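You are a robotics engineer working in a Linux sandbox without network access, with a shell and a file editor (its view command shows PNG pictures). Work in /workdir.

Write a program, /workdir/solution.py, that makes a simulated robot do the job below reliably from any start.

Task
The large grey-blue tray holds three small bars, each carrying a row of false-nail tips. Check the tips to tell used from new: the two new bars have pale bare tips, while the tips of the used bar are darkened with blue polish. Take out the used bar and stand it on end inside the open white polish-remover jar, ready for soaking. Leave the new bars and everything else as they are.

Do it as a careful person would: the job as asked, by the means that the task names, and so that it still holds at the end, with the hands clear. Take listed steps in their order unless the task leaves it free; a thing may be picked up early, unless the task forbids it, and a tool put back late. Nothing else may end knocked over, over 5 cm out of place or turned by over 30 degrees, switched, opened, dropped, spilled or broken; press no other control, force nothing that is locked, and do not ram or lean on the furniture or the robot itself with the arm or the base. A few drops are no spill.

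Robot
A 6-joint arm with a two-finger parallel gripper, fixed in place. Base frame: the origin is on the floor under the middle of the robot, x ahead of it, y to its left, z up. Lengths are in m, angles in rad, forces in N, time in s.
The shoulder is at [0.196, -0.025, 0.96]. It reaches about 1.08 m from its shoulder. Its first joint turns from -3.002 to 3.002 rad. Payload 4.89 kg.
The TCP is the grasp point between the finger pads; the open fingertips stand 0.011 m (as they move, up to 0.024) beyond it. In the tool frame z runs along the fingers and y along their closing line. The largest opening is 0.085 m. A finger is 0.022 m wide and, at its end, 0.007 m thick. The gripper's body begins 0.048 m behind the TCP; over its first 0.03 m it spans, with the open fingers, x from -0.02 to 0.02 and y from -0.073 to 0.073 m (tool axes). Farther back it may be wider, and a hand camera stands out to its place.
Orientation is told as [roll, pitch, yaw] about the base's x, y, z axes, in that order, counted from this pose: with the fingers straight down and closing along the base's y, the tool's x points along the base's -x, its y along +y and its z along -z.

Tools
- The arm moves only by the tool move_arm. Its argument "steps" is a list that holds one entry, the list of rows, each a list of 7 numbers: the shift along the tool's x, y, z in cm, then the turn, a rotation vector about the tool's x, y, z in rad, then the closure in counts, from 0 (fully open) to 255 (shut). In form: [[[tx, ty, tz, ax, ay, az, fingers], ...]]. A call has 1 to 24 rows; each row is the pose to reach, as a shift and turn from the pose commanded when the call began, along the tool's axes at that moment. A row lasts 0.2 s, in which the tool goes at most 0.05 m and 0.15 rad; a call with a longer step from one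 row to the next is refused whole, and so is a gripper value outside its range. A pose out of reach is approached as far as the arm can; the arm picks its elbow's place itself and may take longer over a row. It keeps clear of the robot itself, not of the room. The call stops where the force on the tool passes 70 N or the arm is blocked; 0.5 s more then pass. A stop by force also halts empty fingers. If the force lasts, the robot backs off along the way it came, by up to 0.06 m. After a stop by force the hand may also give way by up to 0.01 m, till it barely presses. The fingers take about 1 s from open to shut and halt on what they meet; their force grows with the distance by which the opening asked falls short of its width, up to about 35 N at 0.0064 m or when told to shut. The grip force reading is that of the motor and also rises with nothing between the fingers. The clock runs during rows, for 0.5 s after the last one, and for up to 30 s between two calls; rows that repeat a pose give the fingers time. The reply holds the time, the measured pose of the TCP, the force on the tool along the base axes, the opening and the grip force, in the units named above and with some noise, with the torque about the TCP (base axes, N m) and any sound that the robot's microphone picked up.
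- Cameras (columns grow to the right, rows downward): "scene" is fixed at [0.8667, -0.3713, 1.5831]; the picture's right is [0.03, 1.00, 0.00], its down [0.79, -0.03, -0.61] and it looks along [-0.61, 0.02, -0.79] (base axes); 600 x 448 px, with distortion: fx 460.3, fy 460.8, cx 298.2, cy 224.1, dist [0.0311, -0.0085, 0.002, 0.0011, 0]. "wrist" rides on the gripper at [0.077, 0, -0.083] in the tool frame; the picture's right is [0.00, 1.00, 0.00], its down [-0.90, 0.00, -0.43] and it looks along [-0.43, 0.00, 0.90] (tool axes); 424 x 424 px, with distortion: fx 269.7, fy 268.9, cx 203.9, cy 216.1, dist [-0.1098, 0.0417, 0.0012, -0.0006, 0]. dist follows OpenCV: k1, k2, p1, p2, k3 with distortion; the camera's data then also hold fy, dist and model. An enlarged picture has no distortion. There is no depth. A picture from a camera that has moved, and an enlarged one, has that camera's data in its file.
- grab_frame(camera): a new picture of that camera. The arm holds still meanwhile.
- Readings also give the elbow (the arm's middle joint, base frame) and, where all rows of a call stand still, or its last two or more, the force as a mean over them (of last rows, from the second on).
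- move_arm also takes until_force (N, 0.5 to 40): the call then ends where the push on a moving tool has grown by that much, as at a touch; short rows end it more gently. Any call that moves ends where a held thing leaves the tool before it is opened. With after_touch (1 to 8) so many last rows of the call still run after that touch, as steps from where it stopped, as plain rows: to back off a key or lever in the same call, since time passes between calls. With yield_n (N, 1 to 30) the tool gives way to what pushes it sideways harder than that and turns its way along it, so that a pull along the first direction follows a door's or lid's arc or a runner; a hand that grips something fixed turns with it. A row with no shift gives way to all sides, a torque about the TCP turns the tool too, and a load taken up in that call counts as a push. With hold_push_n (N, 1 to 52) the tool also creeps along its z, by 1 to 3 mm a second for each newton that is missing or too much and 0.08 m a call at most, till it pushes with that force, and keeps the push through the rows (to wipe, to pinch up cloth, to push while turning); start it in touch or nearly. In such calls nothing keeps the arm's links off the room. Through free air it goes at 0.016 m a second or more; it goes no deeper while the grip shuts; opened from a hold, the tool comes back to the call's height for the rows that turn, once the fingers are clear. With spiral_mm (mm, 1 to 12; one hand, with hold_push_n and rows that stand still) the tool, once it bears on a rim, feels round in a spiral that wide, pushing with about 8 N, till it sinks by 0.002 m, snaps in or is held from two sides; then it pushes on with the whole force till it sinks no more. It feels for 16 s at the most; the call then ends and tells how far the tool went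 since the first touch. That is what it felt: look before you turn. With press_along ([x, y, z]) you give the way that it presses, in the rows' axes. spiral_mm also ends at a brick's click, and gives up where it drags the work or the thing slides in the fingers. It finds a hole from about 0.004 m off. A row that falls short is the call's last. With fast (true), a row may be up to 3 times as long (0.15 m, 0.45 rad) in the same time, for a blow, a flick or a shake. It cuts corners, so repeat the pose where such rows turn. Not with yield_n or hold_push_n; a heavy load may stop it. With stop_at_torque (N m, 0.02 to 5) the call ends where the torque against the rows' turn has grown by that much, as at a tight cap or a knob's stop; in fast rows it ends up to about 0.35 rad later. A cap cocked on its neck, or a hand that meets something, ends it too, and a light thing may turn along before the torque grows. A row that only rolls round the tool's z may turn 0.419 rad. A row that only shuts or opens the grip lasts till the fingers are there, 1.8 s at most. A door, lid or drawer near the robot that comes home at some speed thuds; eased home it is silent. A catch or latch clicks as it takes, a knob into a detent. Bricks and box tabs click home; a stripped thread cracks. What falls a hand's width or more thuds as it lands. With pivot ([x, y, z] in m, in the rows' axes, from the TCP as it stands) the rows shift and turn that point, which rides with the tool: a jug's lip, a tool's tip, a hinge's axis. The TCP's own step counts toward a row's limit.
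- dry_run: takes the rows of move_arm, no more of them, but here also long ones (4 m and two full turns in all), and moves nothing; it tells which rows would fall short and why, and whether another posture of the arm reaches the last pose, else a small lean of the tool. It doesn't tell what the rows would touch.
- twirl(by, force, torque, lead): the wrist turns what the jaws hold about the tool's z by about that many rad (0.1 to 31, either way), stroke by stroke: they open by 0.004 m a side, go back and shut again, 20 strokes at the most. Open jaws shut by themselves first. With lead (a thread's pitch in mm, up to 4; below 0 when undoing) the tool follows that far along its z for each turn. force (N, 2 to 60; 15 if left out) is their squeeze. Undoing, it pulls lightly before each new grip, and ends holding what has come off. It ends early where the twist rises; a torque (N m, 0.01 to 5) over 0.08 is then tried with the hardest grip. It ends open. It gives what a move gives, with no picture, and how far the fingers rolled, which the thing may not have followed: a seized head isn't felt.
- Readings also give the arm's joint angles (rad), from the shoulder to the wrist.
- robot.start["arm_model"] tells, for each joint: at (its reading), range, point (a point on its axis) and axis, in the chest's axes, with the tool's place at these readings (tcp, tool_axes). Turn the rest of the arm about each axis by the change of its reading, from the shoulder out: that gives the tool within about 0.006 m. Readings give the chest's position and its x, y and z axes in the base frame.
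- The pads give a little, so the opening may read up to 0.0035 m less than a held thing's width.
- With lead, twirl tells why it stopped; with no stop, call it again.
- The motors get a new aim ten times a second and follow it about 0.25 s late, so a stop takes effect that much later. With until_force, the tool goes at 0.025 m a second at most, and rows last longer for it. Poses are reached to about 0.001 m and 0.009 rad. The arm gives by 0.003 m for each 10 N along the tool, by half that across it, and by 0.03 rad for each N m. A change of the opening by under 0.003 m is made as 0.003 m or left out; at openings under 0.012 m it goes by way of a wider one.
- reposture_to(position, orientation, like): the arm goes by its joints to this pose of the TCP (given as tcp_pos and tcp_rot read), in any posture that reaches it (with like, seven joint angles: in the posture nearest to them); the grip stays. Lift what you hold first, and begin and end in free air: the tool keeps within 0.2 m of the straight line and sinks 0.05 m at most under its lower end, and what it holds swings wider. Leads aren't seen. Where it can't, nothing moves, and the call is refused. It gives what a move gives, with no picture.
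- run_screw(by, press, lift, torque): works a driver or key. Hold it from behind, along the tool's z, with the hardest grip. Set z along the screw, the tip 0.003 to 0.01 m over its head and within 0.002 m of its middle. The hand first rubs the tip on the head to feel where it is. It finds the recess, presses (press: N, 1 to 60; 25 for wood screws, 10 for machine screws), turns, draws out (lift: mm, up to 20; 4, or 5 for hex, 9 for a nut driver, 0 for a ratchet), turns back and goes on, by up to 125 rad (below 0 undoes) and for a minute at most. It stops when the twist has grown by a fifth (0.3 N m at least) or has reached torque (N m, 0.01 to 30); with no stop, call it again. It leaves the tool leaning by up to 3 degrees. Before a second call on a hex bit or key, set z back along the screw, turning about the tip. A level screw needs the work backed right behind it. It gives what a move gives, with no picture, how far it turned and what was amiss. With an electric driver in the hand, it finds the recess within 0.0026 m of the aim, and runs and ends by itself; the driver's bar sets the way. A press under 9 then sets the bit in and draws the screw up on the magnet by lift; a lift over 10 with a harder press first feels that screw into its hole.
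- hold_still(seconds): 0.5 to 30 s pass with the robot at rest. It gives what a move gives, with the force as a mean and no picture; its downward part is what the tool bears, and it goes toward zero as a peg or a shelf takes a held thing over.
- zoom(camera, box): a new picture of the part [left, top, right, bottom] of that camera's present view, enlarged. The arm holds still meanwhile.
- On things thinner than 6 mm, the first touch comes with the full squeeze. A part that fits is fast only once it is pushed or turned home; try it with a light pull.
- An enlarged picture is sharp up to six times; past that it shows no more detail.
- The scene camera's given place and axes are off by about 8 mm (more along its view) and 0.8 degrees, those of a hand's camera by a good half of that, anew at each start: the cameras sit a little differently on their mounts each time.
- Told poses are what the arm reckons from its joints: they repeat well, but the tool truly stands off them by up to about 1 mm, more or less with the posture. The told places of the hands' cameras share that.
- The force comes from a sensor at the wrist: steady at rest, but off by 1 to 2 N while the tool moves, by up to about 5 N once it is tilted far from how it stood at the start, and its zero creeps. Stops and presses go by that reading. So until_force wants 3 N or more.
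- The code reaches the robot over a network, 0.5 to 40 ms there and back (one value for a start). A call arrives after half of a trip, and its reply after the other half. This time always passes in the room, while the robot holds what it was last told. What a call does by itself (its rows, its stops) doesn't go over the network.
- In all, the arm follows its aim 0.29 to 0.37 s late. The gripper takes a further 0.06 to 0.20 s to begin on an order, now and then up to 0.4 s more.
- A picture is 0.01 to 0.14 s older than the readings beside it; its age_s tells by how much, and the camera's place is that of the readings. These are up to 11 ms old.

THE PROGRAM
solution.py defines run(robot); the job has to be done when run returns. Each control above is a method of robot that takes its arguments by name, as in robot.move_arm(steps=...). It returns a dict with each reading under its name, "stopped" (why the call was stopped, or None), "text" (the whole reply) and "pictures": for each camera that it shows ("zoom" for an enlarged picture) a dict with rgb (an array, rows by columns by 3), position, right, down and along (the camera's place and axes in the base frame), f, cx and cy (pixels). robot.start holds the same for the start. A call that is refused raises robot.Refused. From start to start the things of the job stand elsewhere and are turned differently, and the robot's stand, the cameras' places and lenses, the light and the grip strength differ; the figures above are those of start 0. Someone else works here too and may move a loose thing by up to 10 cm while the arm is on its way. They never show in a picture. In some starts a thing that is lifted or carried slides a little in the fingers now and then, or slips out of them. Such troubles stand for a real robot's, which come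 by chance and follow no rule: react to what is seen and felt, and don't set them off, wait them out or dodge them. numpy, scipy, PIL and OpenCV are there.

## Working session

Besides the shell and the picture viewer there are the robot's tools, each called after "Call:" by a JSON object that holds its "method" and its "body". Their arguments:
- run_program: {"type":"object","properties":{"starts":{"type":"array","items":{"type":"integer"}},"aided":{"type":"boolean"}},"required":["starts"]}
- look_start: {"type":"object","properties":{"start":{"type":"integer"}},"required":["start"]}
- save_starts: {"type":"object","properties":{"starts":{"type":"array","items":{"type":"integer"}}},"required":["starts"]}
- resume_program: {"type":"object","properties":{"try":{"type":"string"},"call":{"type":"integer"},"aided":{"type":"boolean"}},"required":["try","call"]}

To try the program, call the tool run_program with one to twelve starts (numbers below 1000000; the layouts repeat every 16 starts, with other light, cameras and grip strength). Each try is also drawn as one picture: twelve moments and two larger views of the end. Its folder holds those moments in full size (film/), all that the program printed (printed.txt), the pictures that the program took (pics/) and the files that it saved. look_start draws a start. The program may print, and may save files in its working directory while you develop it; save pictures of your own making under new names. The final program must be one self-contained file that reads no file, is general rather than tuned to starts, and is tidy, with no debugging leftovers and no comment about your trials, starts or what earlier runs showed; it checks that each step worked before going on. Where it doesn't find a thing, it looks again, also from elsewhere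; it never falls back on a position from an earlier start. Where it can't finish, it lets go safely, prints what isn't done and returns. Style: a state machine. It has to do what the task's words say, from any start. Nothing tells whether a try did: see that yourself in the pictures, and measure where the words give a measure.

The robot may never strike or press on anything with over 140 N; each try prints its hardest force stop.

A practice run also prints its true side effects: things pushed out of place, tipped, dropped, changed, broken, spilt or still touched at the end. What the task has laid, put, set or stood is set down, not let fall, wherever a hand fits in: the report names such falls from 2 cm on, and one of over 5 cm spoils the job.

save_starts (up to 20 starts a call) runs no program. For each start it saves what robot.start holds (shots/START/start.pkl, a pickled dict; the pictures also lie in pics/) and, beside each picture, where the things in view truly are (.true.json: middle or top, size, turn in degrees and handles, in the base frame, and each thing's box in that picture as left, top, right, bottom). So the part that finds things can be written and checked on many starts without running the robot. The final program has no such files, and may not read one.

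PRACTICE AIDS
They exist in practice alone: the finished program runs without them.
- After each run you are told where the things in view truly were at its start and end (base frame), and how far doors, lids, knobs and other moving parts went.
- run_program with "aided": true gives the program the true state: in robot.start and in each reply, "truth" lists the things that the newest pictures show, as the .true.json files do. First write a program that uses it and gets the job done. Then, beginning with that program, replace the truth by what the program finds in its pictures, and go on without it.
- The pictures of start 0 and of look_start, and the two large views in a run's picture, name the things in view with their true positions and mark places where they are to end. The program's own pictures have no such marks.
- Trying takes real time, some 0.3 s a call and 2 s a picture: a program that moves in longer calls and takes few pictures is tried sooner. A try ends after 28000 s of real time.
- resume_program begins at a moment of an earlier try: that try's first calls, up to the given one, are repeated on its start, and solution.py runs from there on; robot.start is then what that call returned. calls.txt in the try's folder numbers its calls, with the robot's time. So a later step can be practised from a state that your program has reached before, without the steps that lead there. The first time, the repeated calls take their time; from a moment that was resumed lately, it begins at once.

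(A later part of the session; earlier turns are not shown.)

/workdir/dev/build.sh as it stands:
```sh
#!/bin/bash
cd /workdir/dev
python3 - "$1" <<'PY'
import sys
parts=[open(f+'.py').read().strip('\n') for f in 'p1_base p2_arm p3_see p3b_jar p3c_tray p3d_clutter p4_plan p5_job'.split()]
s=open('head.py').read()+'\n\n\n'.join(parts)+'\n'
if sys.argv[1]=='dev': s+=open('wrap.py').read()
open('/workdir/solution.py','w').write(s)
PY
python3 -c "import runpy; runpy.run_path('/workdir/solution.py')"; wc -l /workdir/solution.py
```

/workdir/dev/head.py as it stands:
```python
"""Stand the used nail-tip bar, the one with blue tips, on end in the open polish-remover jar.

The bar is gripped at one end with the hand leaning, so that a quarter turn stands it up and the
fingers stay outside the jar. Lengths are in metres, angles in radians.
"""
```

```bash
cd /workdir/dev; cat p3c_tray.py p3d_clutter.py p4_plan.py
```

```text
# ---------------------------------------------------------------- the tray

def tray_inset(x, y):
    """How far inside the tray's outline a point of the tray's frame lies."""
    return TRAY_CORNER - box_distance(np.abs(x) - TRAY_HALF[0] + TRAY_CORNER,
                                      np.abs(y) - TRAY_HALF[1] + TRAY_CORNER)


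@functools.lru_cache
def outline_template(angle, cell):
    """The inward normals along the outline of a tray that is turned by this angle."""
    half = np.hypot(*TRAY_HALF)
    x, y, _ = np.moveaxis(level_grid(level_pose(np.zeros(3), -angle), (half, half), cell), 2, 0)
    normals = np.array(np.gradient(np.tanh(tray_inset(x, y) / (1.5 * cell))), np.float32)
    return normals / np.hypot(*normals).sum()


def fit_tray(views, guess, reach, angles, cell):
    """How well the tray shows within this reach and these turns of the guess, and its frame."""
    half = np.hypot(*TRAY_HALF)
    grid = level_grid(guess.shifted(TRAY_DEPTH * UP), (half + reach,) * 2, cell)
    slopes = np.zeros((2, *grid.shape[:2]), np.float32)
    for view in views:
        middle = view.sample(view.greenness, level_grid(guess, (0.08, 0.08), 0.004))
        if not np.isnan(middle).all():
            alike = (view.sample(view.greenness, grid) - np.nanmedian(middle)) / 0.1
            slopes += np.nan_to_num(np.gradient(np.clip(alike, -1, 0.5))) / len(views)
    fits = []
    for angle in angles:
        score = sum(cv2.matchTemplate(slope, normals, cv2.TM_CCORR)
                    for slope, normals in zip(slopes, outline_template(angle, cell)))
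        index = np.unravel_index(np.argmax(score), score.shape)
        shift = (index - (np.array(score.shape) - 1) / 2) * cell
        fits.append((score[index], guess * level_pose(np.r_[shift, 0], angle)))
    return best(fits)


def find_tray(view, row):
    """How well a tray shows round this row of tips, and its frame."""
    under = level_pose(row.lying_bar().p - BAR_HALF[2] * UP, 0.0)
    score, tray = fit_tray([view], under, 0.14, np.radians(np.arange(0, 180, 3)), 0.004)
    return score, fit_tray([view], tray, 0.012, np.radians(np.arange(-3, 3.5, 0.5)), 0.002)[1]


def facing_room(view, tray):
    """The tray's frame, turned so that its y axis points away from the pale wall beside it."""
    wall = level_grid(Pose(np.array([0, -WALL_FACE, 0.12]), turn([np.pi / 2, 0, 0])), (0.2, 0.1), 0.01)

    def paleness(frame):
        seen = view.sample(view.rgb.min(axis=2), frame(wall))
        seen = seen[~np.isnan(seen)]
        return np.mean(seen) if frame.local(view.pose.p)[1] > -WALL_FACE and len(seen) > 20 else 0

    return max([tray, tray * level_pose(np.zeros(3), np.pi)], key=paleness)
# ---------------------------------------------------------------- everything else in the tray

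def disc(width):
    return cv2.getStructuringElement(cv2.MORPH_ELLIPSE, (width, width))


def silhouette(view, points):
    mask = np.zeros(view.rgb.shape[:2], np.uint8)
    hull = cv2.convexHull(np.round(np.clip(view.project(points), -2000, 2000)).astype(np.int32))
    return cv2.fillConvexPoly(mask, hull, 1)


def thing_mask(view, tray, known):
    """1 where a thing shows, 0 on bare tray, NaN where one of the known bodies is in the way.

    Things have sharp outlines; shadows and glare have soft ones.
    """
    hidden = np.max([silhouette(view, body) for body in known], axis=0)
    floor = np.nanmedian(view.sample(view.rgb, level_grid(tray, TRAY_HALF - 0.04, 0.004)), axis=(0, 1))
    tone = np.log(view.rgb / floor + 0.15)
    smooth = cv2.GaussianBlur(tone, (0, 0), 0.9)
    detail = cv2.GaussianBlur((smooth - cv2.GaussianBlur(tone, (0, 0), 2.5)) ** 2, (0, 0), 1.2)
    edges = (detail.sum(axis=2) > 0.06 ** 2).astype(np.uint8)
    off_colour = (smooth.mean(axis=2) < -0.35) | (smooth[..., 1] - smooth[..., 0] < -0.045)
    mask = edges | (off_colour & cv2.morphologyEx(edges, cv2.MORPH_CLOSE, disc(37)))
    unsure = cv2.dilate(hidden, disc(13))
    mask = cv2.morphologyEx(mask & ~unsure, cv2.MORPH_CLOSE, disc(9))
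    mask = cv2.erode(mask | unsure, disc(7))
    return np.where(unsure, np.nan, mask)


def carve(views, tray, jar, bar):
    """Heights, on the grid of Space, of the things that the views agree on, jar and bar aside."""
    levels = np.arange(0.003, 0.1, 0.004)
    ground = tray(np.stack([Space.X, Space.Y, np.zeros_like(Space.X)], axis=-1))
    known = [jar_rings(jar, (JAR_RADIUS, 0), (JAR_RADIUS, JAR_SHOULDER), (RIM_OUTER, JAR_HEIGHT)),
             bar(BAR_OUTLINE)]
    seen = np.array([[view.sample(mask, ground + z * UP) for z in levels]
                     for view in views for mask in [thing_mask(view, tray, known)]])
    solid = ~np.any(seen < 0.5, axis=0) & (np.sum(seen >= 0.5, axis=0) >= 2)
    votes = np.cumsum(solid - 0.4, axis=0)
    height = np.where(votes.max(axis=0) > 0, levels[votes.argmax(axis=0)] + 0.002, 0)
    height[tray_inset(Space.X, Space.Y) < TRAY_FLANGE + 0.8 * TRAY_SLOPE] = 0
    return ndimage.grey_opening(height, 4)
# ---------------------------------------------------------------- planning

class Space:
    """Free room in and round the tray, whose frame has its y axis pointing away from the wall."""

    CELL = 0.002
    XS = np.arange(-0.2, 0.2, CELL)
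    YS = np.arange(-0.16, 0.16, CELL)
    ZS = np.arange(0.0, 0.13, CELL)
    X, Y = np.meshgrid(XS, YS, indexing="ij")

    def __init__(self, tray, kinematics, jar=None, clutter=0.0):
        self.tray, self.kinematics = tray, kinematics
        self.far_end = -np.sign(tray.local(kinematics.base)[0])
        inset = tray_inset(self.X, self.Y)
        height = TRAY_DEPTH * np.clip(1 - (inset - TRAY_FLANGE) / TRAY_SLOPE, 0, 1) * (inset > 0)
        height = np.maximum(height, clutter)
        if jar is not None:
            x, y, _ = tray.local(jar)
            radius = np.hypot(self.X - x, self.Y - y)
            height = np.maximum(height, np.select([radius < COLLAR_RADIUS, radius < JAR_RADIUS],
                                                  [JAR_HEIGHT, JAR_SHOULDER]))
        self.distance = ndimage.distance_transform_edt(self.ZS >= height[..., None], self.CELL)
        self.distance -= self.CELL / 2

    def direction(self, x, y, z):
        """A vector of the tray's frame, with x counted away from the robot."""
        return self.tray.R @ [x * self.far_end, y, z]

    def point(self, x, y, z):
        return self.tray.p + self.direction(x, y, z)

    def clearance(self, pose, spheres):
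        """Least distance of spheres that ride with the pose from the things in the tray."""
        points = self.tray.local(pose(spheres[:, :3]))
        index = (points - [self.XS[0], self.YS[0], 0]) / self.CELL
        distance = ndimage.map_coordinates(self.distance, index.T, order=1, mode="nearest")
        outside = np.linalg.norm(index - np.clip(index, 0, np.array(self.distance.shape) - 1), axis=1)
        return np.min(np.hypot(distance, outside * self.CELL) - spheres[:, 3])

    def arm_clearance(self, pose):
        """Least distance of arm and hand from the room; negative where the pose is out of reach."""
        arm = self.kinematics.spheres(pose)
        if arm is None:
            return -1.0
        spheres = np.vstack([arm, pose.carry(HAND_BULK)])
        x, y, _ = (self.tray.local(spheres[:, :3]) * [self.far_end, 1, 1]).T
        wall = box_distance(-WALL_END - x, np.abs(y + WALL_FACE + WALL_THICKNESS / 2) - WALL_THICKNESS / 2)
        return np.min(np.minimum(wall, TRAY_HALF[0] + END_GAP - x) - spheres[:, 3])

    def rate(self, pose, spheres):
        """Clearance as a multiple of the margins that are wanted; from 1 on a pose is usable."""
        room = self.arm_clearance(pose) / WALL_MARGIN
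        return min(room, self.clearance(pose, spheres) / THING_MARGIN) if room > 0 else room

    def rate_way(self, poses, spheres):
        return min(self.rate(pose, spheres) for start, goal in zip(poses, poses[1:])
                   for pose in self.kinematics.between(start, goal, np.linspace(0, 1, 14)))


def plan_way(space, start, goal, spheres):
    """Poses that lead to the goal: first up, then across, round the open side if need be."""
    enough = min(3.0, space.rate(goal, spheres), space.arm_clearance(start) / WALL_MARGIN) - 0.2
    ways = []
    for bulge, rise in itertools.product((0.0, 0.06, 0.12, 0.2), (0.0, 0.04, 0.08, 0.12, 0.16)):
        way = [start.shifted(rise * UP), goal]
        if bulge:
            middle, = space.kinematics.between(*way, [0.5])
            way.insert(1, middle.shifted(space.direction(0, bulge, bulge / 3)))
        ways.append((space.rate_way(way, spheres), way if rise else way[1:]))
        if ways[-1][0] >= enough:
            break
    rating, way = best(ways)
    if rating < min(0.5, enough):
        raise Halted("no free way")
    return way


def entry_ways(space, start):
    """Ways from the start, round the wall's end, to the open side of the tray; the safest first."""
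    height = max(start.p[2] - space.tray.p[2], 0.25)
    lobby = space.point(-0.2, 0.15, height)
    asides = [start.p + space.direction(*reach * heading(angle))
              for reach in (0.05, 0.1, 0.15) for angle in np.radians(np.arange(75, 196, 15))]
    lanes = [[]] + [[space.point(-WALL_END - gap, -0.08, height)] for gap in (0.08, 0.11, 0.14)]
    ways = [[start.p, lobby]] + [[start.p, aside, *lane, lobby] for aside in asides for lane in lanes]

    def risk(place):
        return np.exp(-max(space.arm_clearance(Pose(place, start.R)), -0.1) / 0.015)

    def cost(way):
        return sum(np.linalg.norm(b - a) * (0.02 + np.mean([risk(p) for p in np.linspace(a, b, 12)]))
                   for a, b in zip(way, way[1:]))

    return [[Pose(place, start.R) for place in way[1:]] for way in sorted(ways, key=cost)]


def viewing_pose(eye, aim, top):
    """Tool pose from which the hand's camera sees `aim` well clear of the fingers."""
    look = turn([0, 0.15 - CAMERA_PITCH, 0])
    R = axes_from(aim - eye, top) @ look.T
    return Pose(eye - R @ CAMERA_PLACE, R)


@dataclass
class Grasp:
    tool: Pose
    opening: float
    rating: float


def grasp_on(space, bar, sign, place, lean, cant=0.0, play=FINGER_PLAY):
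    """The grasp whose fingertips end beside `place` on the bar's axis, just above its underside.

    The camera stands out along the bar the way that `sign` says. The fingers point that way by
    `lean` from straight down, and sideways by `cant`.
    """
    along = sign * unit(bar.R[:, 0] * [1, 1, 0])
    R = turn(cant * along) @ axes_from(np.sin(lean) * along - np.cos(lean) * UP, along)
    span = bar(BAR_OUTLINE) @ R[:, 1]
    width = np.ptp(span)
    opening = width + 2 * play
    section = bar(BAR_OUTLINE * [0, 1, 1] + [sign * place, 0, 0])
    tips = bar([sign * place, 0, 0])
    tips[2] = (max(space.tray.p[2], section[:, 2].min() - 0.002) + FLOOR_GAP
               + PAD_HALF * abs(R[2, 0]) + (opening / 2 + FINGER_THICKNESS) * abs(R[2, 1]))
    tips += (span.min() + width / 2 - tips @ R[:, 1]) * R[:, 1] * [1, 1, 0]
    tool = Pose(tips - finger_reach(width) * R[:, 2], R)
    return Grasp(tool, opening, space.rate(tool, hand_spheres(opening)))


def squared_up(bar, axis, width=None):
    """The bar turned the least way that puts a pair of its faces square to the axis.

    With a width, only a pair that lies that far apart will do, and None means that none does.
    """
    along = unit(bar.R[:, 0] - (bar.R[:, 0] @ axis) * axis)
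    poses = [Pose(bar.p, turn(k * np.pi / 2 * along) @ axes_from(axis, along)) for k in range(4)]
    poses = [pose for pose in poses
             if width is None or abs(np.ptp(pose(BAR_OUTLINE) @ axis) - width) < 0.0035]
    return min(poses, key=lambda pose: angle_of(pose.R.T @ bar.R), default=None)


def pinched(tool, bar, width=None):
    """The bar's pose in the tool's frame once the pads have shut on it, or None."""
    closing = np.array([0.0, 1.0, 0.0])
    held = squared_up(tool.inverse() * bar, closing, width)
    if held is None:
        return None
    span = held(BAR_OUTLINE) @ closing
    return held.shifted(-(span.min() + span.max()) / 2 * closing)


def end_grasp(space, bar):
    """The best leaning grasp on an end of the bar, from which it can be stood up in the jar."""
    grasps = []
    for sign, degrees in itertools.product((1, -1), (36, 31, 42)):
        lean = np.radians(degrees)
        grasp = grasp_on(space, bar, sign, HELD_LENGTH - BAR_HALF[0] - PAD_HALF * np.cos(lean), lean)
        grasps.append((min(grasp.rating, 2.5) - 0.02 * abs(degrees - 36), grasp))
    return best(grasps)[1]


def carrying_grasps(space, bar):
    """Usable grasps anywhere on the bar, the best first; canted only where there is no other."""
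    for cants in ((0,), (-6, 6), (-11, 11)):
        grasps = []
        for sign, place, lean, cant, play in itertools.product(
                (1, -1), np.linspace(-0.04, 0.04, 11), range(-40, 41, 8), cants, (FINGER_PLAY, 0.003)):
            grasp = grasp_on(space, bar, sign, place, np.radians(lean), np.radians(cant), play)
            if grasp.rating >= 1:
                merit = min(grasp.rating, 2.0) - 12 * abs(place) - 0.01 * abs(lean - 8) + 150 * play
                grasps.append((merit, grasp))
        if grasps:
            break
    return [grasp for _, grasp in sorted(grasps, key=lambda entry: -entry[0])]


def loaded_spheres(held, opening):
    return np.vstack([hand_spheres(opening), held.carry(BAR_SPHERES)])


def resting_places(space, bar):
    """Free places where the bar can lie level, the nearest first."""
    steps = np.arange(-0.15, 0.151, 0.01)
    moves = itertools.product(steps, steps, np.radians(np.arange(-90, 91, 10)))
    lying = squared_up(bar, UP)
    lying = lying.shifted((space.tray.p[2] - lying(BAR_OUTLINE)[:, 2].min()) * UP)
    for dx, dy, angle in sorted(moves, key=lambda move: np.hypot(*move[:2]) + 0.03 * abs(move[2])):
        place = Pose(lying.p + [dx, dy, 0], turn(angle * UP) @ lying.R)
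        x, y, _ = space.tray.local(place.p)
        if tray_inset(x, y) > 0.05 and space.clearance(place, BAR_SPHERES) > 0.008:
            yield place


def carry_height(space, start, goal, spheres):
    """The least lift at which hand and bar pass freely from start to goal, or None."""
    for lift in (0.012, 0.03, 0.06, 0.095):
        if space.rate_way([start.shifted(lift * UP), goal.shifted(lift * UP)], spheres) >= 0.9:
            return lift
    return None


@dataclass
class Shift:
    grasp: Grasp
    place: Pose
    lift: float


def plan_shift(space, bar):
    """How to bring the bar to a place where one of its ends is free, or None."""
    grasps = carrying_grasps(space, bar)[:12]
    for place in resting_places(space, bar) if grasps else ():
        if end_grasp(space, place).rating < 2.3:
            continue
        for grasp in grasps:
            held = pinched(grasp.tool, bar)
            goal = place * held.inverse()
            if space.rate(goal, hand_spheres(grasp.opening)) >= 1:
                lift = carry_height(space, grasp.tool, goal, loaded_spheres(held, grasp.opening))
                if lift:
                    return Shift(grasp, place, lift)
    return None


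def upright_pose(held, jar, bearing, height):
    """Tool pose that stands the held bar over the jar's axis, its foot this high over the tray.

    The hand's body then lies from the jar in the direction `bearing`.
    """
    down = held.R[:, 0] * np.sign(held.p @ held.R[:, 0])
    foot = held([0, 0, 0.001]) + BAR_HALF[0] * down
    R = axes_from(-UP, -heading(bearing)) @ axes_from(down, np.array([0.0, 0.0, 1.0])).T
    return Pose(jar + height * UP - R @ foot, R)


def seated_height(held):
    """How low the bar's foot can go: to the jar's floor, or till the pads all but touch the rim."""
    pose = upright_pose(held, np.zeros(3), 0.0, 0.0)
    pads = pose([[x, 0, finger_reach(2 * BAR_HALF[1])] for x in (-PAD_HALF, PAD_HALF)])
    return max(JAR_FLOOR, JAR_HEIGHT + FLOOR_GAP - pads[:, 2].min())


def rate_insertion(space, held, jar, bearing):
    tool = upright_pose(held, jar, bearing, seated_height(held))
    body = hand_spheres(RELEASE_OPENING)
    return min(space.rate(tool, body[body[:, 2] < -0.04]),
               space.arm_clearance(tool.shifted(0.1 * UP)) / WALL_MARGIN)


def insertion_bearing(space, held, jar):
    """The side from which the hand best holds the bar over the jar, or None."""
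    x, y, _ = space.direction(-0.5, 0.9, 0)
    sides = [(0.0, None)]
    for off in np.radians(np.arange(-100, 101, 10)):
        rating = rate_insertion(space, held, jar, np.arctan2(y, x) + off)
        if rating >= 1:
            sides.append((min(rating, 3) - 0.3 * abs(off), np.arctan2(y, x) + off))
    return best(sides)[1]
```

```bash
cd /workdir/dev; cat p5_job.py; cat wrap.py
```

```text
# ---------------------------------------------------------------- the job

class Job:
    """The state machine: each state is a method that returns the next state, or None at the end."""

    # Where the hand's camera looks from and which way is up in its picture, in the tray's frame.
    VIEWPOINTS = [((0.0, 0.15, 0.31), (0, 1, 0)), ((-0.03, 0.29, 0.21), (0, 1, 0)),
                  ((-0.2, 0.21, 0.23), (-1, 1, 0)), ((-0.22, 0.04, 0.27), (-1, 0, 0)),
                  ((-0.12, -0.08, 0.29), (0, -1, 0)), ((0.045, -0.07, 0.28), (0, -1, 0))]
    MOST_VISITS = {"locate_tray": 4, "enter": 3, "align": 24, "give_up": 1}
    USUAL_VISITS = 8
    HOVER = JAR_HEIGHT + 0.010
    OVER_JAR = JAR_HEIGHT + 0.035

    def __init__(self, robot):
        self.robot = robot
        self.arm = Arm(robot)
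        self.scene, self.wrist = Camera(robot, "scene"), Camera(robot, "wrist")
        self.calibrated = False
        self.tray = self.space = self.jar = self.bar = self.missed = None
        self.grasp = self.shift = self.held = self.bearing = None
        self.clutter = 0.0
        self.trouble = "the tray was not found"

    def run(self):
        state, visits = self.locate_tray, collections.Counter()
        while state:
            name = state.__name__
            visits[name] += 1
            if visits[name] > self.MOST_VISITS.get(name, self.USUAL_VISITS):
                state = self.give_up
                continue
            try:
                state = state()
            except (Halted, self.robot.Refused) as error:
                self.trouble = f"a move failed in '{name}' ({error})"
                state = self.recover if self.calibrated else self.locate_tray

    def fail(self, trouble, state):
        self.trouble = trouble
        return state

    # ------------------------------------------------------------ helpers

    def update_space(self):
        self.space = Space(self.tray, self.arm.kinematics, self.jar, self.clutter)

    def travel(self, goal):
        if self.arm.holding:
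            spheres, speed = loaded_spheres(self.held, self.arm.opening), 0.1
        else:
            spheres, speed = hand_spheres(self.arm.opening), 0.15
        for pose in plan_way(self.space, self.arm.pose, goal, spheres):
            self.arm.move(pose, speed)

    def look_round(self):
        """Views of the tray from each viewpoint that the arm can safely take."""
        for eye, top in self.VIEWPOINTS:
            pose = viewing_pose(self.space.point(*eye), self.space.point(0, 0, 0.01),
                                self.space.direction(*top))
            if self.space.arm_clearance(pose) > WALL_MARGIN:
                self.travel(pose)
                yield self.wrist.grab()

    def row_in_tray(self, view):
        for box in spot_polish(view):
            ray = view.pose.R @ view.directions(box.mean(axis=0))
            x, y, _ = self.tray.local(view.pose.p + ray * (self.tray.p - view.pose.p)[2] / ray[2])
            row = tray_inset(x, y) > -0.02 and find_row(self.wrist.zoom(view, box))
            if row:
                return row
        return None

    def row_of(self, view, bar):
        return find_row(self.wrist.zoom(view, view.project(bar(BAR_OUTLINE * [1.2, 1.6, 2.0]))))

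    def mouth_of(self, view, jar):
        return self.wrist.zoom(view, view.project(jar_rings(jar, (0.04, JAR_HEIGHT))))

    def refit_tray(self, views, rows):
        floor = calibrate(self.wrist, rows).p[2] - BAR_HALF[2] if rows else self.tray.p[2]
        score, tray = fit_tray(views, Pose(np.r_[self.tray.p[:2], floor], self.tray.R), 0.06,
                               np.radians(np.arange(-6, 6.5, 0.5)), 0.0015)
        if score > TRAY_SCORE:
            self.tray = tray
            self.update_space()

    def measure_jar(self, view):
        """The jar's foot, from a close look where it was or else wherever a rim shows; or None."""
        _, elsewhere = find_rim([view], self.tray, TRAY_HALF - 0.04, 0.001)
        for guess in (self.jar, elsewhere):
            score, jar = find_rim([self.mouth_of(view, guess)], Pose(guess, self.tray.R),
                                  (0.012, 0.012), 0.0004)
            if score > CLOSE_RIM_SCORE:
                return jar
        return None

    def set_down(self, place):
        self.arm.feel(place * self.held.inverse())
        self.arm.set_opening(self.grasp.opening)
        self.bar = place
        self.arm.rise(0.1)

    # ------------------------------------------------------------ states

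    def locate_tray(self):
        """Find the tray by the polish in it; failing that, lift the hand and look again."""
        for camera in (self.scene, self.wrist):
            view, finds = camera.grab(), []
            for box in spot_polish(view)[:6]:
                row = find_row(camera.zoom(view, box), least=1)
                score, tray = find_tray(view, row) if row else (0.0, None)
                if score > TRAY_SCORE and 0.4 < np.linalg.norm(tray.p - self.arm.kinematics.base) < 1.0:
                    finds.append(((len(row.rays) > 2, score), tray))
                    if len(row.rays) > 2:
                        break
            if finds:
                self.tray = facing_room(view, best(finds)[1])
                self.update_space()
                return self.enter
        self.arm.rise(0.06)
        return self.locate_tray

    def enter(self):
        """Bring the hand to the tray's open side; after a touch, keep wider of the wall's end."""
        ways = entry_ways(self.space, self.arm.pose)
        way = next((way for way in ways if self.arm.can_reach(way)), None)
        if way is None:
            return self.fail("there is no way to the tray", self.give_up)
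        for goal in way:
            start = self.arm.pose
            poses = self.arm.kinematics.between(start, goal, np.linspace(0, 1, 12))
            tight = min(map(self.space.arm_clearance, poses)) < 0.06
            try:
                self.arm.move(goal, **({"speed": 0.025, "until_force": 8} if tight else {}))
            except Halted:
                self.arm.move(start, 0.05)
                self.tray = self.tray.shifted(self.space.direction(-0.02, 0, 0))
                self.update_space()
                return self.fail("the way to the tray is blocked", self.enter)
        return self.survey

    def survey(self):
        """Look at the tray from all round and find the used bar, the jar and what else is there."""
        views, rows = [], []
        for view in self.look_round():
            views.append(view)
            rows += filter(None, [self.row_in_tray(view)])
            if not self.calibrated:
                self.refit_tray(views, rows)
        score, jar = find_rim(views, self.tray, TRAY_HALF - 0.04, 0.001)
        if score < RIM_SCORE:
            return self.fail("the jar was not found", self.survey)
        self.jar = jar
        if not rows:
            if sum(polish_in_mouth(view, jar) for view in views) > 1:
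                return self.finish
            return self.fail("the used bar was not found", self.survey)
        bar = fit_fallen_bar(rows, views, jar[2]) if self.calibrated else calibrate(self.wrist, rows)
        if disagreement(rows, bar) > 0.003:
            return self.fail("the used bar did not keep still", self.survey)
        self.bar, self.calibrated = bar, True
        self.clutter = carve(views, self.tray, jar, bar)
        self.update_space()
        return self.plan

    def plan(self):
        """Choose a grasp on an end of the bar or, if both are hemmed in, how to move it first."""
        self.grasp, self.shift = end_grasp(self.space, self.bar), None
        if self.grasp.rating < 1:
            self.shift = plan_shift(self.space, self.bar)
            if not self.shift:
                return self.fail("there is no room to grasp the used bar", self.survey)
            self.grasp = self.shift.grasp
        return self.approach

    def approach(self):
        """Come down over the bar, checking from afar and from close by that nothing has moved."""
        self.travel(self.grasp.tool.shifted(0.1 * UP))
        self.arm.set_opening(self.grasp.opening)
        view = self.wrist.grab()
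        score, jar = find_rim([view], self.tray, TRAY_HALF - 0.04, 0.001)
        if score > CLOSE_RIM_SCORE and np.linalg.norm(jar - self.jar) > 0.008:
            return self.fail("the jar has been moved", self.recover)
        row = self.row_of(view, self.bar)
        if row:
            bar = fit_bar([row], self.bar, sliding=True)
            if np.linalg.norm(bar.p - self.bar.p) > 0.004 or angle_of(bar.R.T @ self.bar.R) > 0.07:
                return self.fail("the used bar has been moved", self.recover)
            self.grasp.tool = bar * self.bar.inverse() * self.grasp.tool
            self.bar = bar
        self.arm.move(self.grasp.tool.shifted(0.1 * UP), 0.05)
        if self.arm.feel(self.grasp.tool.shifted(0.02 * UP)) > 0.004:
            return self.fail("something is in the hand's way", self.recover)
        confirmed = self.missed is not None and np.linalg.norm(self.missed - self.bar.p) < 0.003
        if not confirmed and tips_shown(self.wrist.grab(), self.bar).min() < 0.5:
            self.missed = self.bar.p
            return self.fail("the used bar has been moved", self.recover)
        return self.grip

    def grip(self):
        if self.arm.feel(self.grasp.tool) > 0.004:
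            return self.fail("something is in the fingers' way", self.recover)
        if self.arm.stopped:
            self.arm.rise(FLOOR_GAP, 0.02)
        self.arm.set_opening(0.0)
        self.held = pinched(self.arm.pose, self.bar, self.arm.opening)
        if self.held is None:
            self.arm.set_opening(self.grasp.opening)
            return self.fail("the fingers missed the used bar", self.recover)
        return self.move_aside if self.shift else self.stand_up

    def move_aside(self):
        """Carry the bar low to where one of its ends can be grasped."""
        self.arm.rise(self.shift.lift, 0.05)
        self.arm.move((self.shift.place * self.held.inverse()).shifted(self.shift.lift * UP), 0.05)
        self.set_down(self.shift.place)
        return self.plan

    def stand_up(self):
        """Lift the bar and turn it on end over the jar."""
        self.bearing = insertion_bearing(self.space, self.held, self.jar)
        if self.bearing is None:
            return self.fail("there is no room for the hand beside the jar", self.put_back)
        self.travel(upright_pose(self.held, self.jar, self.bearing, self.OVER_JAR))
        return self.align

    def align(self):
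        """Measure the bar in the fingers and the jar under it, until they are in line."""
        if not self.arm.holding:
            return self.fail("the used bar slipped out", self.recover)
        view = self.wrist.grab()
        row = self.row_of(view, self.arm.pose * self.held)
        if row:
            self.held = self.arm.pose.inverse() * fit_bar([row], self.arm.pose * self.held)
        if seated_height(self.held) > JAR_FLOOR + 0.015:
            return self.fail("the used bar has slid too far into the fingers", self.put_back)
        jar = self.measure_jar(view)
        if jar is None:
            return self.fail("the jar has been moved", self.seek_jar)
        moved = np.linalg.norm(jar - self.jar) > 0.008
        self.jar = jar
        if moved:
            self.update_space()
        if moved or rate_insertion(self.space, self.held, jar, self.bearing) < 0.5:
            return self.stand_up
        goal = upright_pose(self.held, jar, self.bearing, self.HOVER)
        step = self.arm.pose.inverse() * goal
        in_line = np.linalg.norm(step(self.held.p) - self.held.p) < 0.003 and angle_of(step.R) < 0.035
        self.arm.move(goal, 0.05)
        return self.insert if in_line else self.align

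    def seek_jar(self):
        views = list(itertools.islice(self.look_round(), 4))
        score, jar = find_rim(views, self.tray, TRAY_HALF - 0.04, 0.001)
        if score < RIM_SCORE:
            return self.fail("the jar was not found", self.seek_jar)
        self.jar = jar
        self.update_space()
        return self.stand_up

    def insert(self):
        """Lower the bar into the jar; it is in when it has gone down and the jar hides its tips."""
        above = self.arm.pose
        left = self.arm.feel(upright_pose(self.held, self.jar, self.bearing, seated_height(self.held)))
        if not self.arm.holding:
            return self.fail("the used bar slipped out", self.recover)
        if left < 0.006 and np.median(tips_shown(self.wrist.grab(), self.arm.pose * self.held)) < 0.3:
            return self.release
        self.arm.move(above.shifted((self.OVER_JAR - self.HOVER) * UP), 0.03)
        return self.fail("the used bar did not go into the jar", self.align)

    def release(self):
        self.arm.set_opening(RELEASE_OPENING)
        self.arm.move(self.arm.pose.shifted(0.03 * (UP - self.arm.pose.R[:, 2])), 0.05)
        self.arm.rise(0.06)
        return self.verify

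    def verify(self):
        if polish_in_mouth(self.mouth_of(self.wrist.grab(), self.jar), self.jar):
            return self.finish
        return self.fail("the used bar does not show in the jar", self.recover)

    def finish(self):
        print("Done: the used bar stands on end in the jar.")

    def put_back(self):
        """Lay the held bar down again, as near as there is room to where it lay."""
        for place in resting_places(self.space, self.bar):
            tool = place * self.held.inverse()
            if self.space.rate(tool.shifted(0.008 * UP), hand_spheres(self.grasp.opening)) >= 1:
                self.travel(tool.shifted(0.1 * UP))
                self.set_down(place)
                return self.recover
        return self.fail("there is no room to lay the used bar down", self.seek_jar)

    def recover(self):
        """Get clear of the tray, lay down what is held, and start over with a look round."""
        self.arm.rise(max(0.01, self.tray.p[2] + 0.14 - self.arm.pose.p[2]), 0.05)
        if self.arm.holding:
            return self.put_back
        self.arm.set_opening(FULL_OPENING)
        return self.survey

    def give_up(self):
        trouble = self.trouble
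        with contextlib.suppress(Halted, self.robot.Refused):
            if self.arm.holding:
                self.put_back()
            if self.calibrated:
                self.recover()
        print(f"Not done: the used bar is not standing in the jar, as {trouble}.")


def run(robot):
    Job(robot).run()


# ======== development wrapper
import pickle, time
def run(robot):
    log=[]; T={}; t0=time.time()
    class Proxy:
        Refused=robot.Refused; start=robot.start
        def __getattr__(s,name):
            def call(**kw):
                o=getattr(robot,name)(**kw)
                for x in o.get('truth',[]) or []: T[x['name']]=x
                if o.get('pictures') and name in('grab_frame','zoom'):
                    log.append((cur[0]+('Z' if name=='zoom' else ''),o,(job.arm.pose.p,job.arm.pose.R,job.arm.opening),dict(T)))
                if o.get('stopped'): dbg('   stop:',o['stopped'][:150],o.get('contact_force'))
                if 't' in o: cur[1]=o['t']
                return o
            return call
    def dbg(*a):
        with open('dbg.txt','a') as f: print(*a,file=f)
    for x in robot.start.get('truth',[]) or []: T[x['name']]=x
    log.append(('start',robot.start,None,dict(T)))
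    cur=['',0]; job=Job(Proxy()); seq=[]; snaps=[]; fails=[]; f0=job.fail; job.fail=lambda t,s:(fails.append(t),f0(t,s))[1]
    def wrapped(name,f):
        def g():
            cur[0]=name; fails.clear()
            try: nxt=f()
            except Exception as e:
                dbg(name,'EXC',repr(e)[:200]); seq.append(name+'!('+str(e)[:60]+')'); raise
            tr=fails[-1] if fails else None
            seq.append(name+(f'({tr})' if tr else ''))
            r=lambda v:np.round(1e3*np.asarray(v),1)
            m=[name,'->',nxt and nxt.__name__,tr or '','t %.0f'%cur[1],'open %.4f'%job.arm.opening]
            b=T.get('used tip bar'); j=T.get('remover jar')
            if job.tray is not None:
                if name in('locate_tray','survey'): m+=['tray',np.round(job.tray.p,4),'%.1f'%np.degrees(np.arctan2(job.tray.R[1,0],job.tray.R[0,0]))]
                if b: m+=['bar',r(job.tray.local(b['centre'])),b['yaw'],b['tilt']]
                if b and job.bar is not None and name in('survey','approach'): m+=['err',r(job.bar([0,0,.003])-b['centre'])]
                if b and name=='align': m+=['held',r(job.held.p),'seat',r(seated_height(job.held))]
                if j and job.jar is not None and name in('survey','align'): m+=['jarerr',r(job.jar+[0,0,.004]-j['top'])]
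                if name=='plan': m+=['rating %.2f'%job.grasp.rating,'shift' if job.shift else '']
            dbg(*m)
            snaps.append((name,{k:(v.p,v.R) if isinstance(v,Pose) else v for k,v in vars(job).items() if k in('tray','jar','bar','held','bearing','clutter')},(job.wrist.correction.p,job.wrist.correction.R)))
            return nxt
        g.__name__=name; return g
    for name in 'locate_tray enter survey plan approach grip move_aside stand_up align seek_jar insert release verify finish put_back recover give_up'.split():
        setattr(job,name,wrapped(name,getattr(job,name)))
    try: job.run()
    finally:
        print(' '.join(s for s in seq if s not in('plan','grip','release','verify','finish')))
        dbg('real %.0f s'%(time.time()-t0)); pickle.dump(log,open('log.pkl','wb')); pickle.dump(snaps,open('snaps.pkl','wb'))
```

```bash
cd /workdir/dev; ./build.sh dev
```

```text
1308 /workdir/solution.py
```

Call:
{"method": "run_program", "body": {"starts": [214,215,216,217,218,219,220,221,222,223,229,245], "aided": true}}

```text
start 214: the program ran to its end; ended at 73 s after 53 calls; force stops 0; side effects: none; picture: runs/019_start214/film.png
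truly, at the start (base frame, m): used tip bar middle [0.608, -0.452, 0.855], turned 45.0 degrees; remover jar top [0.559, -0.374, 0.85], turned 135.0 degrees; lipstick cap middle [0.487, -0.387, 0.898], turned -45.0 degrees; lipstick middle [0.487, -0.387, 0.879], turned -45.0 degrees; nail remover jar middle [0.559, -0.374, 0.886], turned 135.0 degrees; powder case middle [0.58, -0.3, 0.871], turned -45.0 degrees; plastic tray middle [0.613, -0.44, 0.862], turned -45.0 degrees; bare tip bar middle [0.644, -0.544, 0.855], turned -45.0 degrees; bare tip bar middle [0.721, -0.466, 0.855], turned -45.0 degrees
truly, at the end (base frame, m): used tip bar middle [0.56, -0.372, 0.896], turned -31.0 degrees; remover jar top [0.559, -0.374, 0.85], turned 135.0 degrees; nail remover jar middle [0.559, -0.374, 0.886], turned 135.0 degrees; lipstick cap middle [0.487, -0.387, 0.898], turned -45.0 degrees; powder case middle [0.58, -0.3, 0.871], turned -45.0 degrees; lipstick middle [0.487, -0.387, 0.879], turned -45.0 degrees; plastic tray middle [0.613, -0.44, 0.862], turned -45.0 degrees; bare tip bar middle [0.721, -0.466, 0.855], turned -45.0 degrees; bare tip bar middle [0.644, -0.544, 0.855], turned -45.0 degrees; face mask box middle [0.909, -0.371, 0.824], turned -51.0 degrees; lid middle [0.665, -0.707, 0.852], turned -45.0 degrees
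Done: the used bar stands on end in the jar.
locate_tray enter survey approach stand_up align align insert

start 215: the program ran to its end; ended at 92 s after 67 calls; force stops 0; side effects: none; picture: runs/019_start215/film.png
truly, at the start (base frame, m): used tip bar middle [0.537, -0.523, 0.855], turned 45.0 degrees; remover jar top [0.56, -0.414, 0.85], turned -56.0 degrees; powder case middle [0.509, -0.371, 0.871], turned -45.0 degrees; nail remover jar middle [0.56, -0.414, 0.886], turned -56.0 degrees; lipstick cap middle [0.416, -0.458, 0.898], turned -45.0 degrees; lipstick middle [0.416, -0.458, 0.879], turned -45.0 degrees; plastic tray middle [0.542, -0.511, 0.862], turned -45.0 degrees; bare tip bar middle [0.651, -0.537, 0.855], turned -45.0 degrees
truly, at the end (base frame, m): used tip bar middle [0.561, -0.412, 0.896], turned 103.0 degrees; remover jar top [0.56, -0.414, 0.85], turned -56.0 degrees; nail remover jar middle [0.56, -0.414, 0.886], turned -56.0 degrees; powder case middle [0.509, -0.371, 0.871], turned -45.0 degrees; lipstick cap middle [0.416, -0.458, 0.898], turned -45.0 degrees; plastic tray middle [0.542, -0.511, 0.862], turned -45.0 degrees; lipstick middle [0.416, -0.458, 0.879], turned -45.0 degrees; bare tip bar middle [0.651, -0.537, 0.855], turned -45.0 degrees; bare tip bar middle [0.573, -0.615, 0.855], turned -45.0 degrees; face mask box middle [0.838, -0.442, 0.824], turned -51.0 degrees; plastic mug middle [0.827, -0.533, 0.848], turned 125.0 degrees
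truly, parts that move: keepsake box lid turns from 0 (shut) to 125 (open) degrees: -0 at the start, -0 to -0 on the way, -0 at the end
Done: the used bar stands on end in the jar.
locate_tray enter survey approach move_aside approach stand_up align align insert

start 216: the program ran to its end; ended at 70 s after 53 calls; force stops 0; side effects: none; picture: runs/019_start216/film.png
truly, at the start (base frame, m): used tip bar middle [0.502, -0.417, 0.855], turned 45.0 degrees; powder case middle [0.474, -0.264, 0.871], turned -45.0 degrees
truly, at the end (base frame, m): used tip bar middle [0.422, -0.401, 0.896], turned -87.0 degrees; remover jar top [0.419, -0.4, 0.85], turned 69.0 degrees; lipstick cap middle [0.38, -0.352, 0.898], turned -45.0 degrees; nail remover jar middle [0.419, -0.4, 0.886], turned 69.0 degrees; lipstick middle [0.38, -0.352, 0.879], turned -45.0 degrees; powder case middle [0.474, -0.264, 0.871], turned -45.0 degrees; plastic tray middle [0.507, -0.405, 0.862], turned -45.0 degrees; bare tip bar middle [0.537, -0.509, 0.855], turned -45.0 degrees; bare tip bar middle [0.615, -0.431, 0.855], turned -45.0 degrees; lid middle [0.559, -0.672, 0.852], turned -45.0 degrees
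truly, parts that move: keepsake box lid turns from 0 (shut) to 125 (open) degrees: -0 at the start, -0 to -0 on the way, -0 at the end
Done: the used bar stands on end in the jar.
locate_tray enter survey approach stand_up align align insert

start 217: the program ran to its end; ended at 93 s after 67 calls; force stops 0; side effects: none; picture: runs/019_start217/film.png
truly, at the start (base frame, m): used tip bar middle [0.538, -0.452, 0.855], turned 45.0 degrees; remover jar top [0.556, -0.345, 0.85], turned -144.0 degrees; powder case middle [0.509, -0.3, 0.871], turned -45.0 degrees; nail remover jar middle [0.556, -0.345, 0.886], turned -144.0 degrees; lipstick cap middle [0.416, -0.387, 0.898], turned -45.0 degrees; lipstick middle [0.416, -0.387, 0.879], turned -45.0 degrees; plastic tray middle [0.543, -0.44, 0.862], turned -45.0 degrees; bare tip bar middle [0.651, -0.466, 0.855], turned -45.0 degrees
truly, at the end (base frame, m): used tip bar middle [0.557, -0.344, 0.896], turned 34.0 degrees; remover jar top [0.556, -0.345, 0.85], turned -144.0 degrees; nail remover jar middle [0.556, -0.345, 0.886], turned -144.0 degrees; powder case middle [0.509, -0.3, 0.871], turned -45.0 degrees; lipstick cap middle [0.416, -0.387, 0.898], turned -45.0 degrees; plastic tray middle [0.543, -0.44, 0.862], turned -45.0 degrees; lipstick middle [0.416, -0.387, 0.879], turned -45.0 degrees; bare tip bar middle [0.651, -0.466, 0.855], turned -45.0 degrees; bare tip bar middle [0.573, -0.544, 0.855], turned -45.0 degrees
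Done: the used bar stands on end in the jar.
locate_tray enter survey approach move_aside approach stand_up align align insert

start 218: the program ran to its end; ended at 69 s after 52 calls; force stops 0; side effects: none; picture: runs/019_start218/film.png
truly, at the start (base frame, m): used tip bar middle [0.573, -0.417, 0.855], turned 45.0 degrees; remover jar top [0.516, -0.376, 0.85], turned 117.0 degrees; powder case middle [0.544, -0.264, 0.871], turned -45.0 degrees
truly, at the end (base frame, m): used tip bar middle [0.518, -0.374, 0.896], turned -44.0 degrees; remover jar top [0.516, -0.376, 0.85], turned 117.0 degrees; lipstick cap middle [0.451, -0.352, 0.898], turned -45.0 degrees; nail remover jar middle [0.516, -0.376, 0.886], turned 117.0 degrees; powder case middle [0.544, -0.264, 0.871], turned -45.0 degrees; lipstick middle [0.451, -0.352, 0.879], turned -45.0 degrees; plastic tray middle [0.578, -0.405, 0.862], turned -45.0 degrees; bare tip bar middle [0.686, -0.431, 0.855], turned -45.0 degrees; bare tip bar middle [0.608, -0.509, 0.855], turned -45.0 degrees; lid middle [0.629, -0.672, 0.852], turned -45.0 degrees; face mask box middle [0.873, -0.336, 0.824], turned -51.0 degrees
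truly, parts that move: keepsake box lid turns from 0 (shut) to 125 (open) degrees: -0 at the start, -0 to -0 on the way, -0 at the end
Done: the used bar stands on end in the jar.
locate_tray enter survey approach stand_up align align insert

start 219: the program ran to its end; ended at 152 s after 98 calls; force stops 0; side effects: none; picture: runs/019_start219/film.png
truly, at the start (base frame, m): used tip bar middle [0.573, -0.488, 0.855], turned 45.0 degrees; remover jar top [0.485, -0.48, 0.85], turned -175.0 degrees; powder case middle [0.545, -0.335, 0.871], turned -45.0 degrees; lipstick cap middle [0.451, -0.423, 0.898], turned -45.0 degrees; lipstick middle [0.451, -0.423, 0.879], turned -45.0 degrees; nail remover jar middle [0.485, -0.48, 0.886], turned -175.0 degrees; plastic tray middle [0.578, -0.476, 0.862], turned -45.0 degrees; bare tip bar middle [0.686, -0.502, 0.855], turned -45.0 degrees
truly, at the end (base frame, m): used tip bar middle [0.488, -0.479, 0.896], turned 5.0 degrees; remover jar top [0.485, -0.48, 0.85], turned -175.0 degrees; lipstick cap middle [0.451, -0.423, 0.898], turned -45.0 degrees; nail remover jar middle [0.485, -0.48, 0.886], turned -175.0 degrees; lipstick middle [0.451, -0.423, 0.879], turned -45.0 degrees; powder case middle [0.545, -0.335, 0.871], turned -45.0 degrees; plastic tray middle [0.578, -0.476, 0.862], turned -45.0 degrees; bare tip bar middle [0.608, -0.58, 0.855], turned -45.0 degrees; bare tip bar middle [0.686, -0.502, 0.855], turned -45.0 degrees; lid middle [0.63, -0.742, 0.852], turned -45.0 degrees
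Done: the used bar stands on end in the jar.
locate_tray enter survey approach(the used bar has been moved) recover survey approach move_aside approach stand_up align align insert

start 220: the program ran to its end; ended at 150 s after 98 calls; force stops 0; side effects: none; picture: runs/019_start220/film.png
truly, at the start (base frame, m): used tip bar middle [0.502, -0.417, 0.855], turned 45.0 degrees; remover jar top [0.426, -0.409, 0.85], turned 45.0 degrees; powder case middle [0.474, -0.264, 0.871], turned -45.0 degrees
truly, at the end (base frame, m): used tip bar middle [0.429, -0.407, 0.896], turned -119.0 degrees; remover jar top [0.426, -0.409, 0.85], turned 45.0 degrees; lipstick cap middle [0.38, -0.352, 0.898], turned -45.0 degrees; nail remover jar middle [0.426, -0.409, 0.886], turned 45.0 degrees; lipstick middle [0.38, -0.352, 0.879], turned -45.0 degrees; plastic tray middle [0.507, -0.405, 0.862], turned -45.0 degrees; powder case middle [0.474, -0.264, 0.871], turned -45.0 degrees; bare tip bar middle [0.537, -0.509, 0.855], turned -45.0 degrees; bare tip bar middle [0.615, -0.431, 0.855], turned -45.0 degrees; lid middle [0.559, -0.672, 0.852], turned -45.0 degrees
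truly, parts that move: keepsake box lid turns from 0 (shut) to 125 (open) degrees: -0 at the start, -0 to -0 on the way, -0 at the end
Done: the used bar stands on end in the jar.
locate_tray enter survey approach(the used bar has been moved) recover survey approach move_aside approach stand_up align align insert

start 221: the program ran to its end; ended at 100 s after 69 calls; force stops 0; side effects: none; picture: runs/019_start221/film.png
truly, at the start (base frame, m): used tip bar middle [0.573, -0.488, 0.855], turned 45.0 degrees; remover jar top [0.552, -0.413, 0.85], turned 135.0 degrees; lipstick cap middle [0.451, -0.423, 0.898], turned -45.0 degrees; lipstick middle [0.451, -0.423, 0.879], turned -45.0 degrees
truly, at the end (base frame, m): used tip bar middle [0.554, -0.411, 0.896], turned 49.0 degrees; remover jar top [0.552, -0.413, 0.85], turned 135.0 degrees; nail remover jar middle [0.552, -0.413, 0.886], turned 135.0 degrees; powder case middle [0.545, -0.335, 0.871], turned -45.0 degrees; lipstick cap middle [0.451, -0.423, 0.898], turned -45.0 degrees; lipstick middle [0.451, -0.423, 0.879], turned -45.0 degrees; plastic tray middle [0.578, -0.476, 0.862], turned -45.0 degrees; bare tip bar middle [0.686, -0.502, 0.855], turned -45.0 degrees; bare tip bar middle [0.608, -0.58, 0.855], turned -45.0 degrees; lid middle [0.63, -0.742, 0.852], turned -45.0 degrees
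Done: the used bar stands on end in the jar.
locate_tray enter survey approach move_aside approach stand_up align align insert

start 222: the program ran to its end; ended at 111 s after 71 calls; force stops 0; side effects: none; picture: runs/019_start222/film.png
truly, at the start (base frame, m): used tip bar middle [0.502, -0.417, 0.855], turned 45.0 degrees; lipstick cap middle [0.381, -0.352, 0.898], turned -45.0 degrees; lipstick middle [0.381, -0.352, 0.879], turned -45.0 degrees; nail remover jar middle [0.511, -0.326, 0.886], turned -36.0 degrees; powder case middle [0.474, -0.264, 0.871], turned -45.0 degrees; plastic tray middle [0.507, -0.405, 0.862], turned -45.0 degrees; bare tip bar middle [0.538, -0.509, 0.855], turned -45.0 degrees; bare tip bar middle [0.615, -0.431, 0.855], turned -45.0 degrees
truly, at the end (base frame, m): used tip bar middle [0.51, -0.323, 0.896], turned 127.0 degrees; remover jar top [0.511, -0.326, 0.85], turned -36.0 degrees; nail remover jar middle [0.511, -0.326, 0.886], turned -36.0 degrees; powder case middle [0.474, -0.264, 0.871], turned -45.0 degrees; lipstick cap middle [0.381, -0.352, 0.898], turned -45.0 degrees; plastic tray middle [0.507, -0.405, 0.862], turned -45.0 degrees; lipstick middle [0.381, -0.352, 0.879], turned -45.0 degrees; bare tip bar middle [0.615, -0.431, 0.855], turned -45.0 degrees; bare tip bar middle [0.538, -0.509, 0.855], turned -45.0 degrees; face mask box middle [0.803, -0.336, 0.824], turned -51.0 degrees; plastic mug middle [0.792, -0.426, 0.848], turned 125.0 degrees; lid middle [0.559, -0.672, 0.852], turned -45.0 degrees
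truly, parts that move: keepsake box lid turns from 0 (shut) to 125 (open) degrees: -0 at the start, -0 to -0 on the way, -0 at the end
Done: the used bar stands on end in the jar.
locate_tray enter survey approach move_aside approach stand_up align align insert

start 223: the program ran to its end; ended at 70 s after 53 calls; force stops 0; side effects: none; picture: runs/019_start223/film.png
truly, at the start (base frame, m): used tip bar middle [0.573, -0.488, 0.855], turned 45.0 degrees; remover jar top [0.524, -0.445, 0.85], turned 123.0 degrees; powder case middle [0.545, -0.335, 0.871], turned -45.0 degrees
truly, at the end (base frame, m): used tip bar middle [0.528, -0.442, 0.896], turned -33.0 degrees; remover jar top [0.524, -0.445, 0.85], turned 123.0 degrees; lipstick cap middle [0.451, -0.423, 0.898], turned -45.0 degrees; nail remover jar middle [0.524, -0.445, 0.886], turned 123.0 degrees; powder case middle [0.545, -0.335, 0.871], turned -45.0 degrees; lipstick middle [0.451, -0.423, 0.879], turned -45.0 degrees; plastic tray middle [0.578, -0.476, 0.862], turned -45.0 degrees; bare tip bar middle [0.686, -0.502, 0.855], turned -45.0 degrees; bare tip bar middle [0.608, -0.58, 0.855], turned -45.0 degrees; lid middle [0.63, -0.742, 0.852], turned -45.0 degrees; comic book middle [0.464, -0.502, 0.662], turned 135.0 degrees; comic book middle [0.437, -0.471, 0.662], turned 135.0 degrees; comic book middle [0.479, -0.516, 0.662], turned 135.0 degrees; comic book middle [0.446, -0.491, 0.662], turned 135.0 degrees; comic book middle [0.49, -0.534, 0.662], turned 135.0 degrees; comic book middle [0.509, -0.544, 0.662], turned 135.0 degrees
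Done: the used bar stands on end in the jar.
locate_tray enter survey approach stand_up align align insert

start 229: the program ran to its end; ended at 154 s after 98 calls; force stops 0; side effects: none; picture: runs/019_start229/film.png
truly, at the start (base frame, m): used tip bar middle [0.573, -0.488, 0.855], turned 45.0 degrees; remover jar top [0.493, -0.387, 0.85], turned -128.0 degrees; powder case middle [0.545, -0.335, 0.871], turned -45.0 degrees; nail remover jar middle [0.493, -0.387, 0.886], turned -128.0 degrees; lipstick cap middle [0.451, -0.423, 0.898], turned -45.0 degrees; lipstick middle [0.451, -0.423, 0.879], turned -45.0 degrees; plastic tray middle [0.578, -0.476, 0.862], turned -45.0 degrees
truly, at the end (base frame, m): used tip bar middle [0.495, -0.384, 0.896], turned 52.0 degrees; remover jar top [0.493, -0.387, 0.85], turned -128.0 degrees; nail remover jar middle [0.493, -0.387, 0.886], turned -128.0 degrees; lipstick cap middle [0.451, -0.423, 0.898], turned -45.0 degrees; powder case middle [0.545, -0.335, 0.871], turned -45.0 degrees; lipstick middle [0.451, -0.423, 0.879], turned -45.0 degrees; plastic tray middle [0.578, -0.476, 0.862], turned -45.0 degrees; bare tip bar middle [0.686, -0.502, 0.855], turned -45.0 degrees; bare tip bar middle [0.608, -0.58, 0.855], turned -45.0 degrees
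truly, parts that move: keepsake box lid turns from 0 (shut) to 125 (open) degrees: -0 at the start, -0 to -0 on the way, -0 at the end
Done: the used bar stands on end in the jar.
locate_tray enter survey approach(the used bar has been moved) recover survey approach move_aside approach stand_up align align insert

start 245: the program ran to its end; ended at 73 s after 53 calls; force stops 0; side effects: none; picture: runs/019_start245/film.png
truly, at the start (base frame, m): used tip bar middle [0.573, -0.488, 0.855], turned 45.0 degrees; remover jar top [0.493, -0.387, 0.85], turned -128.0 degrees; lipstick cap middle [0.451, -0.423, 0.898], turned -45.0 degrees; nail remover jar middle [0.493, -0.387, 0.886], turned -128.0 degrees; lipstick middle [0.451, -0.423, 0.879], turned -45.0 degrees; powder case middle [0.545, -0.335, 0.871], turned -45.0 degrees; plastic tray middle [0.578, -0.476, 0.862], turned -45.0 degrees
truly, at the end (base frame, m): used tip bar middle [0.494, -0.384, 0.896], turned 51.0 degrees; remover jar top [0.493, -0.387, 0.85], turned -128.0 degrees; lipstick cap middle [0.451, -0.423, 0.898], turned -45.0 degrees; nail remover jar middle [0.493, -0.387, 0.886], turned -128.0 degrees; powder case middle [0.545, -0.335, 0.871], turned -45.0 degrees; lipstick middle [0.451, -0.423, 0.879], turned -45.0 degrees; plastic tray middle [0.578, -0.476, 0.862], turned -45.0 degrees; bare tip bar middle [0.686, -0.502, 0.855], turned -45.0 degrees; bare tip bar middle [0.608, -0.58, 0.855], turned -45.0 degrees; comic book middle [0.437, -0.471, 0.662], turned 135.0 degrees; comic book middle [0.446, -0.491, 0.662], turned 135.0 degrees; comic book middle [0.464, -0.502, 0.662], turned 135.0 degrees; comic book middle [0.479, -0.516, 0.662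], turned 135.0 degrees; comic book middle [0.49, -0.534, 0.662], turned 135.0 degrees; comic book middle [0.509, -0.544, 0.662], turned 135.0 degrees
Done: the used bar stands on end in the jar.
locate_tray enter survey approach stand_up align align insert
```

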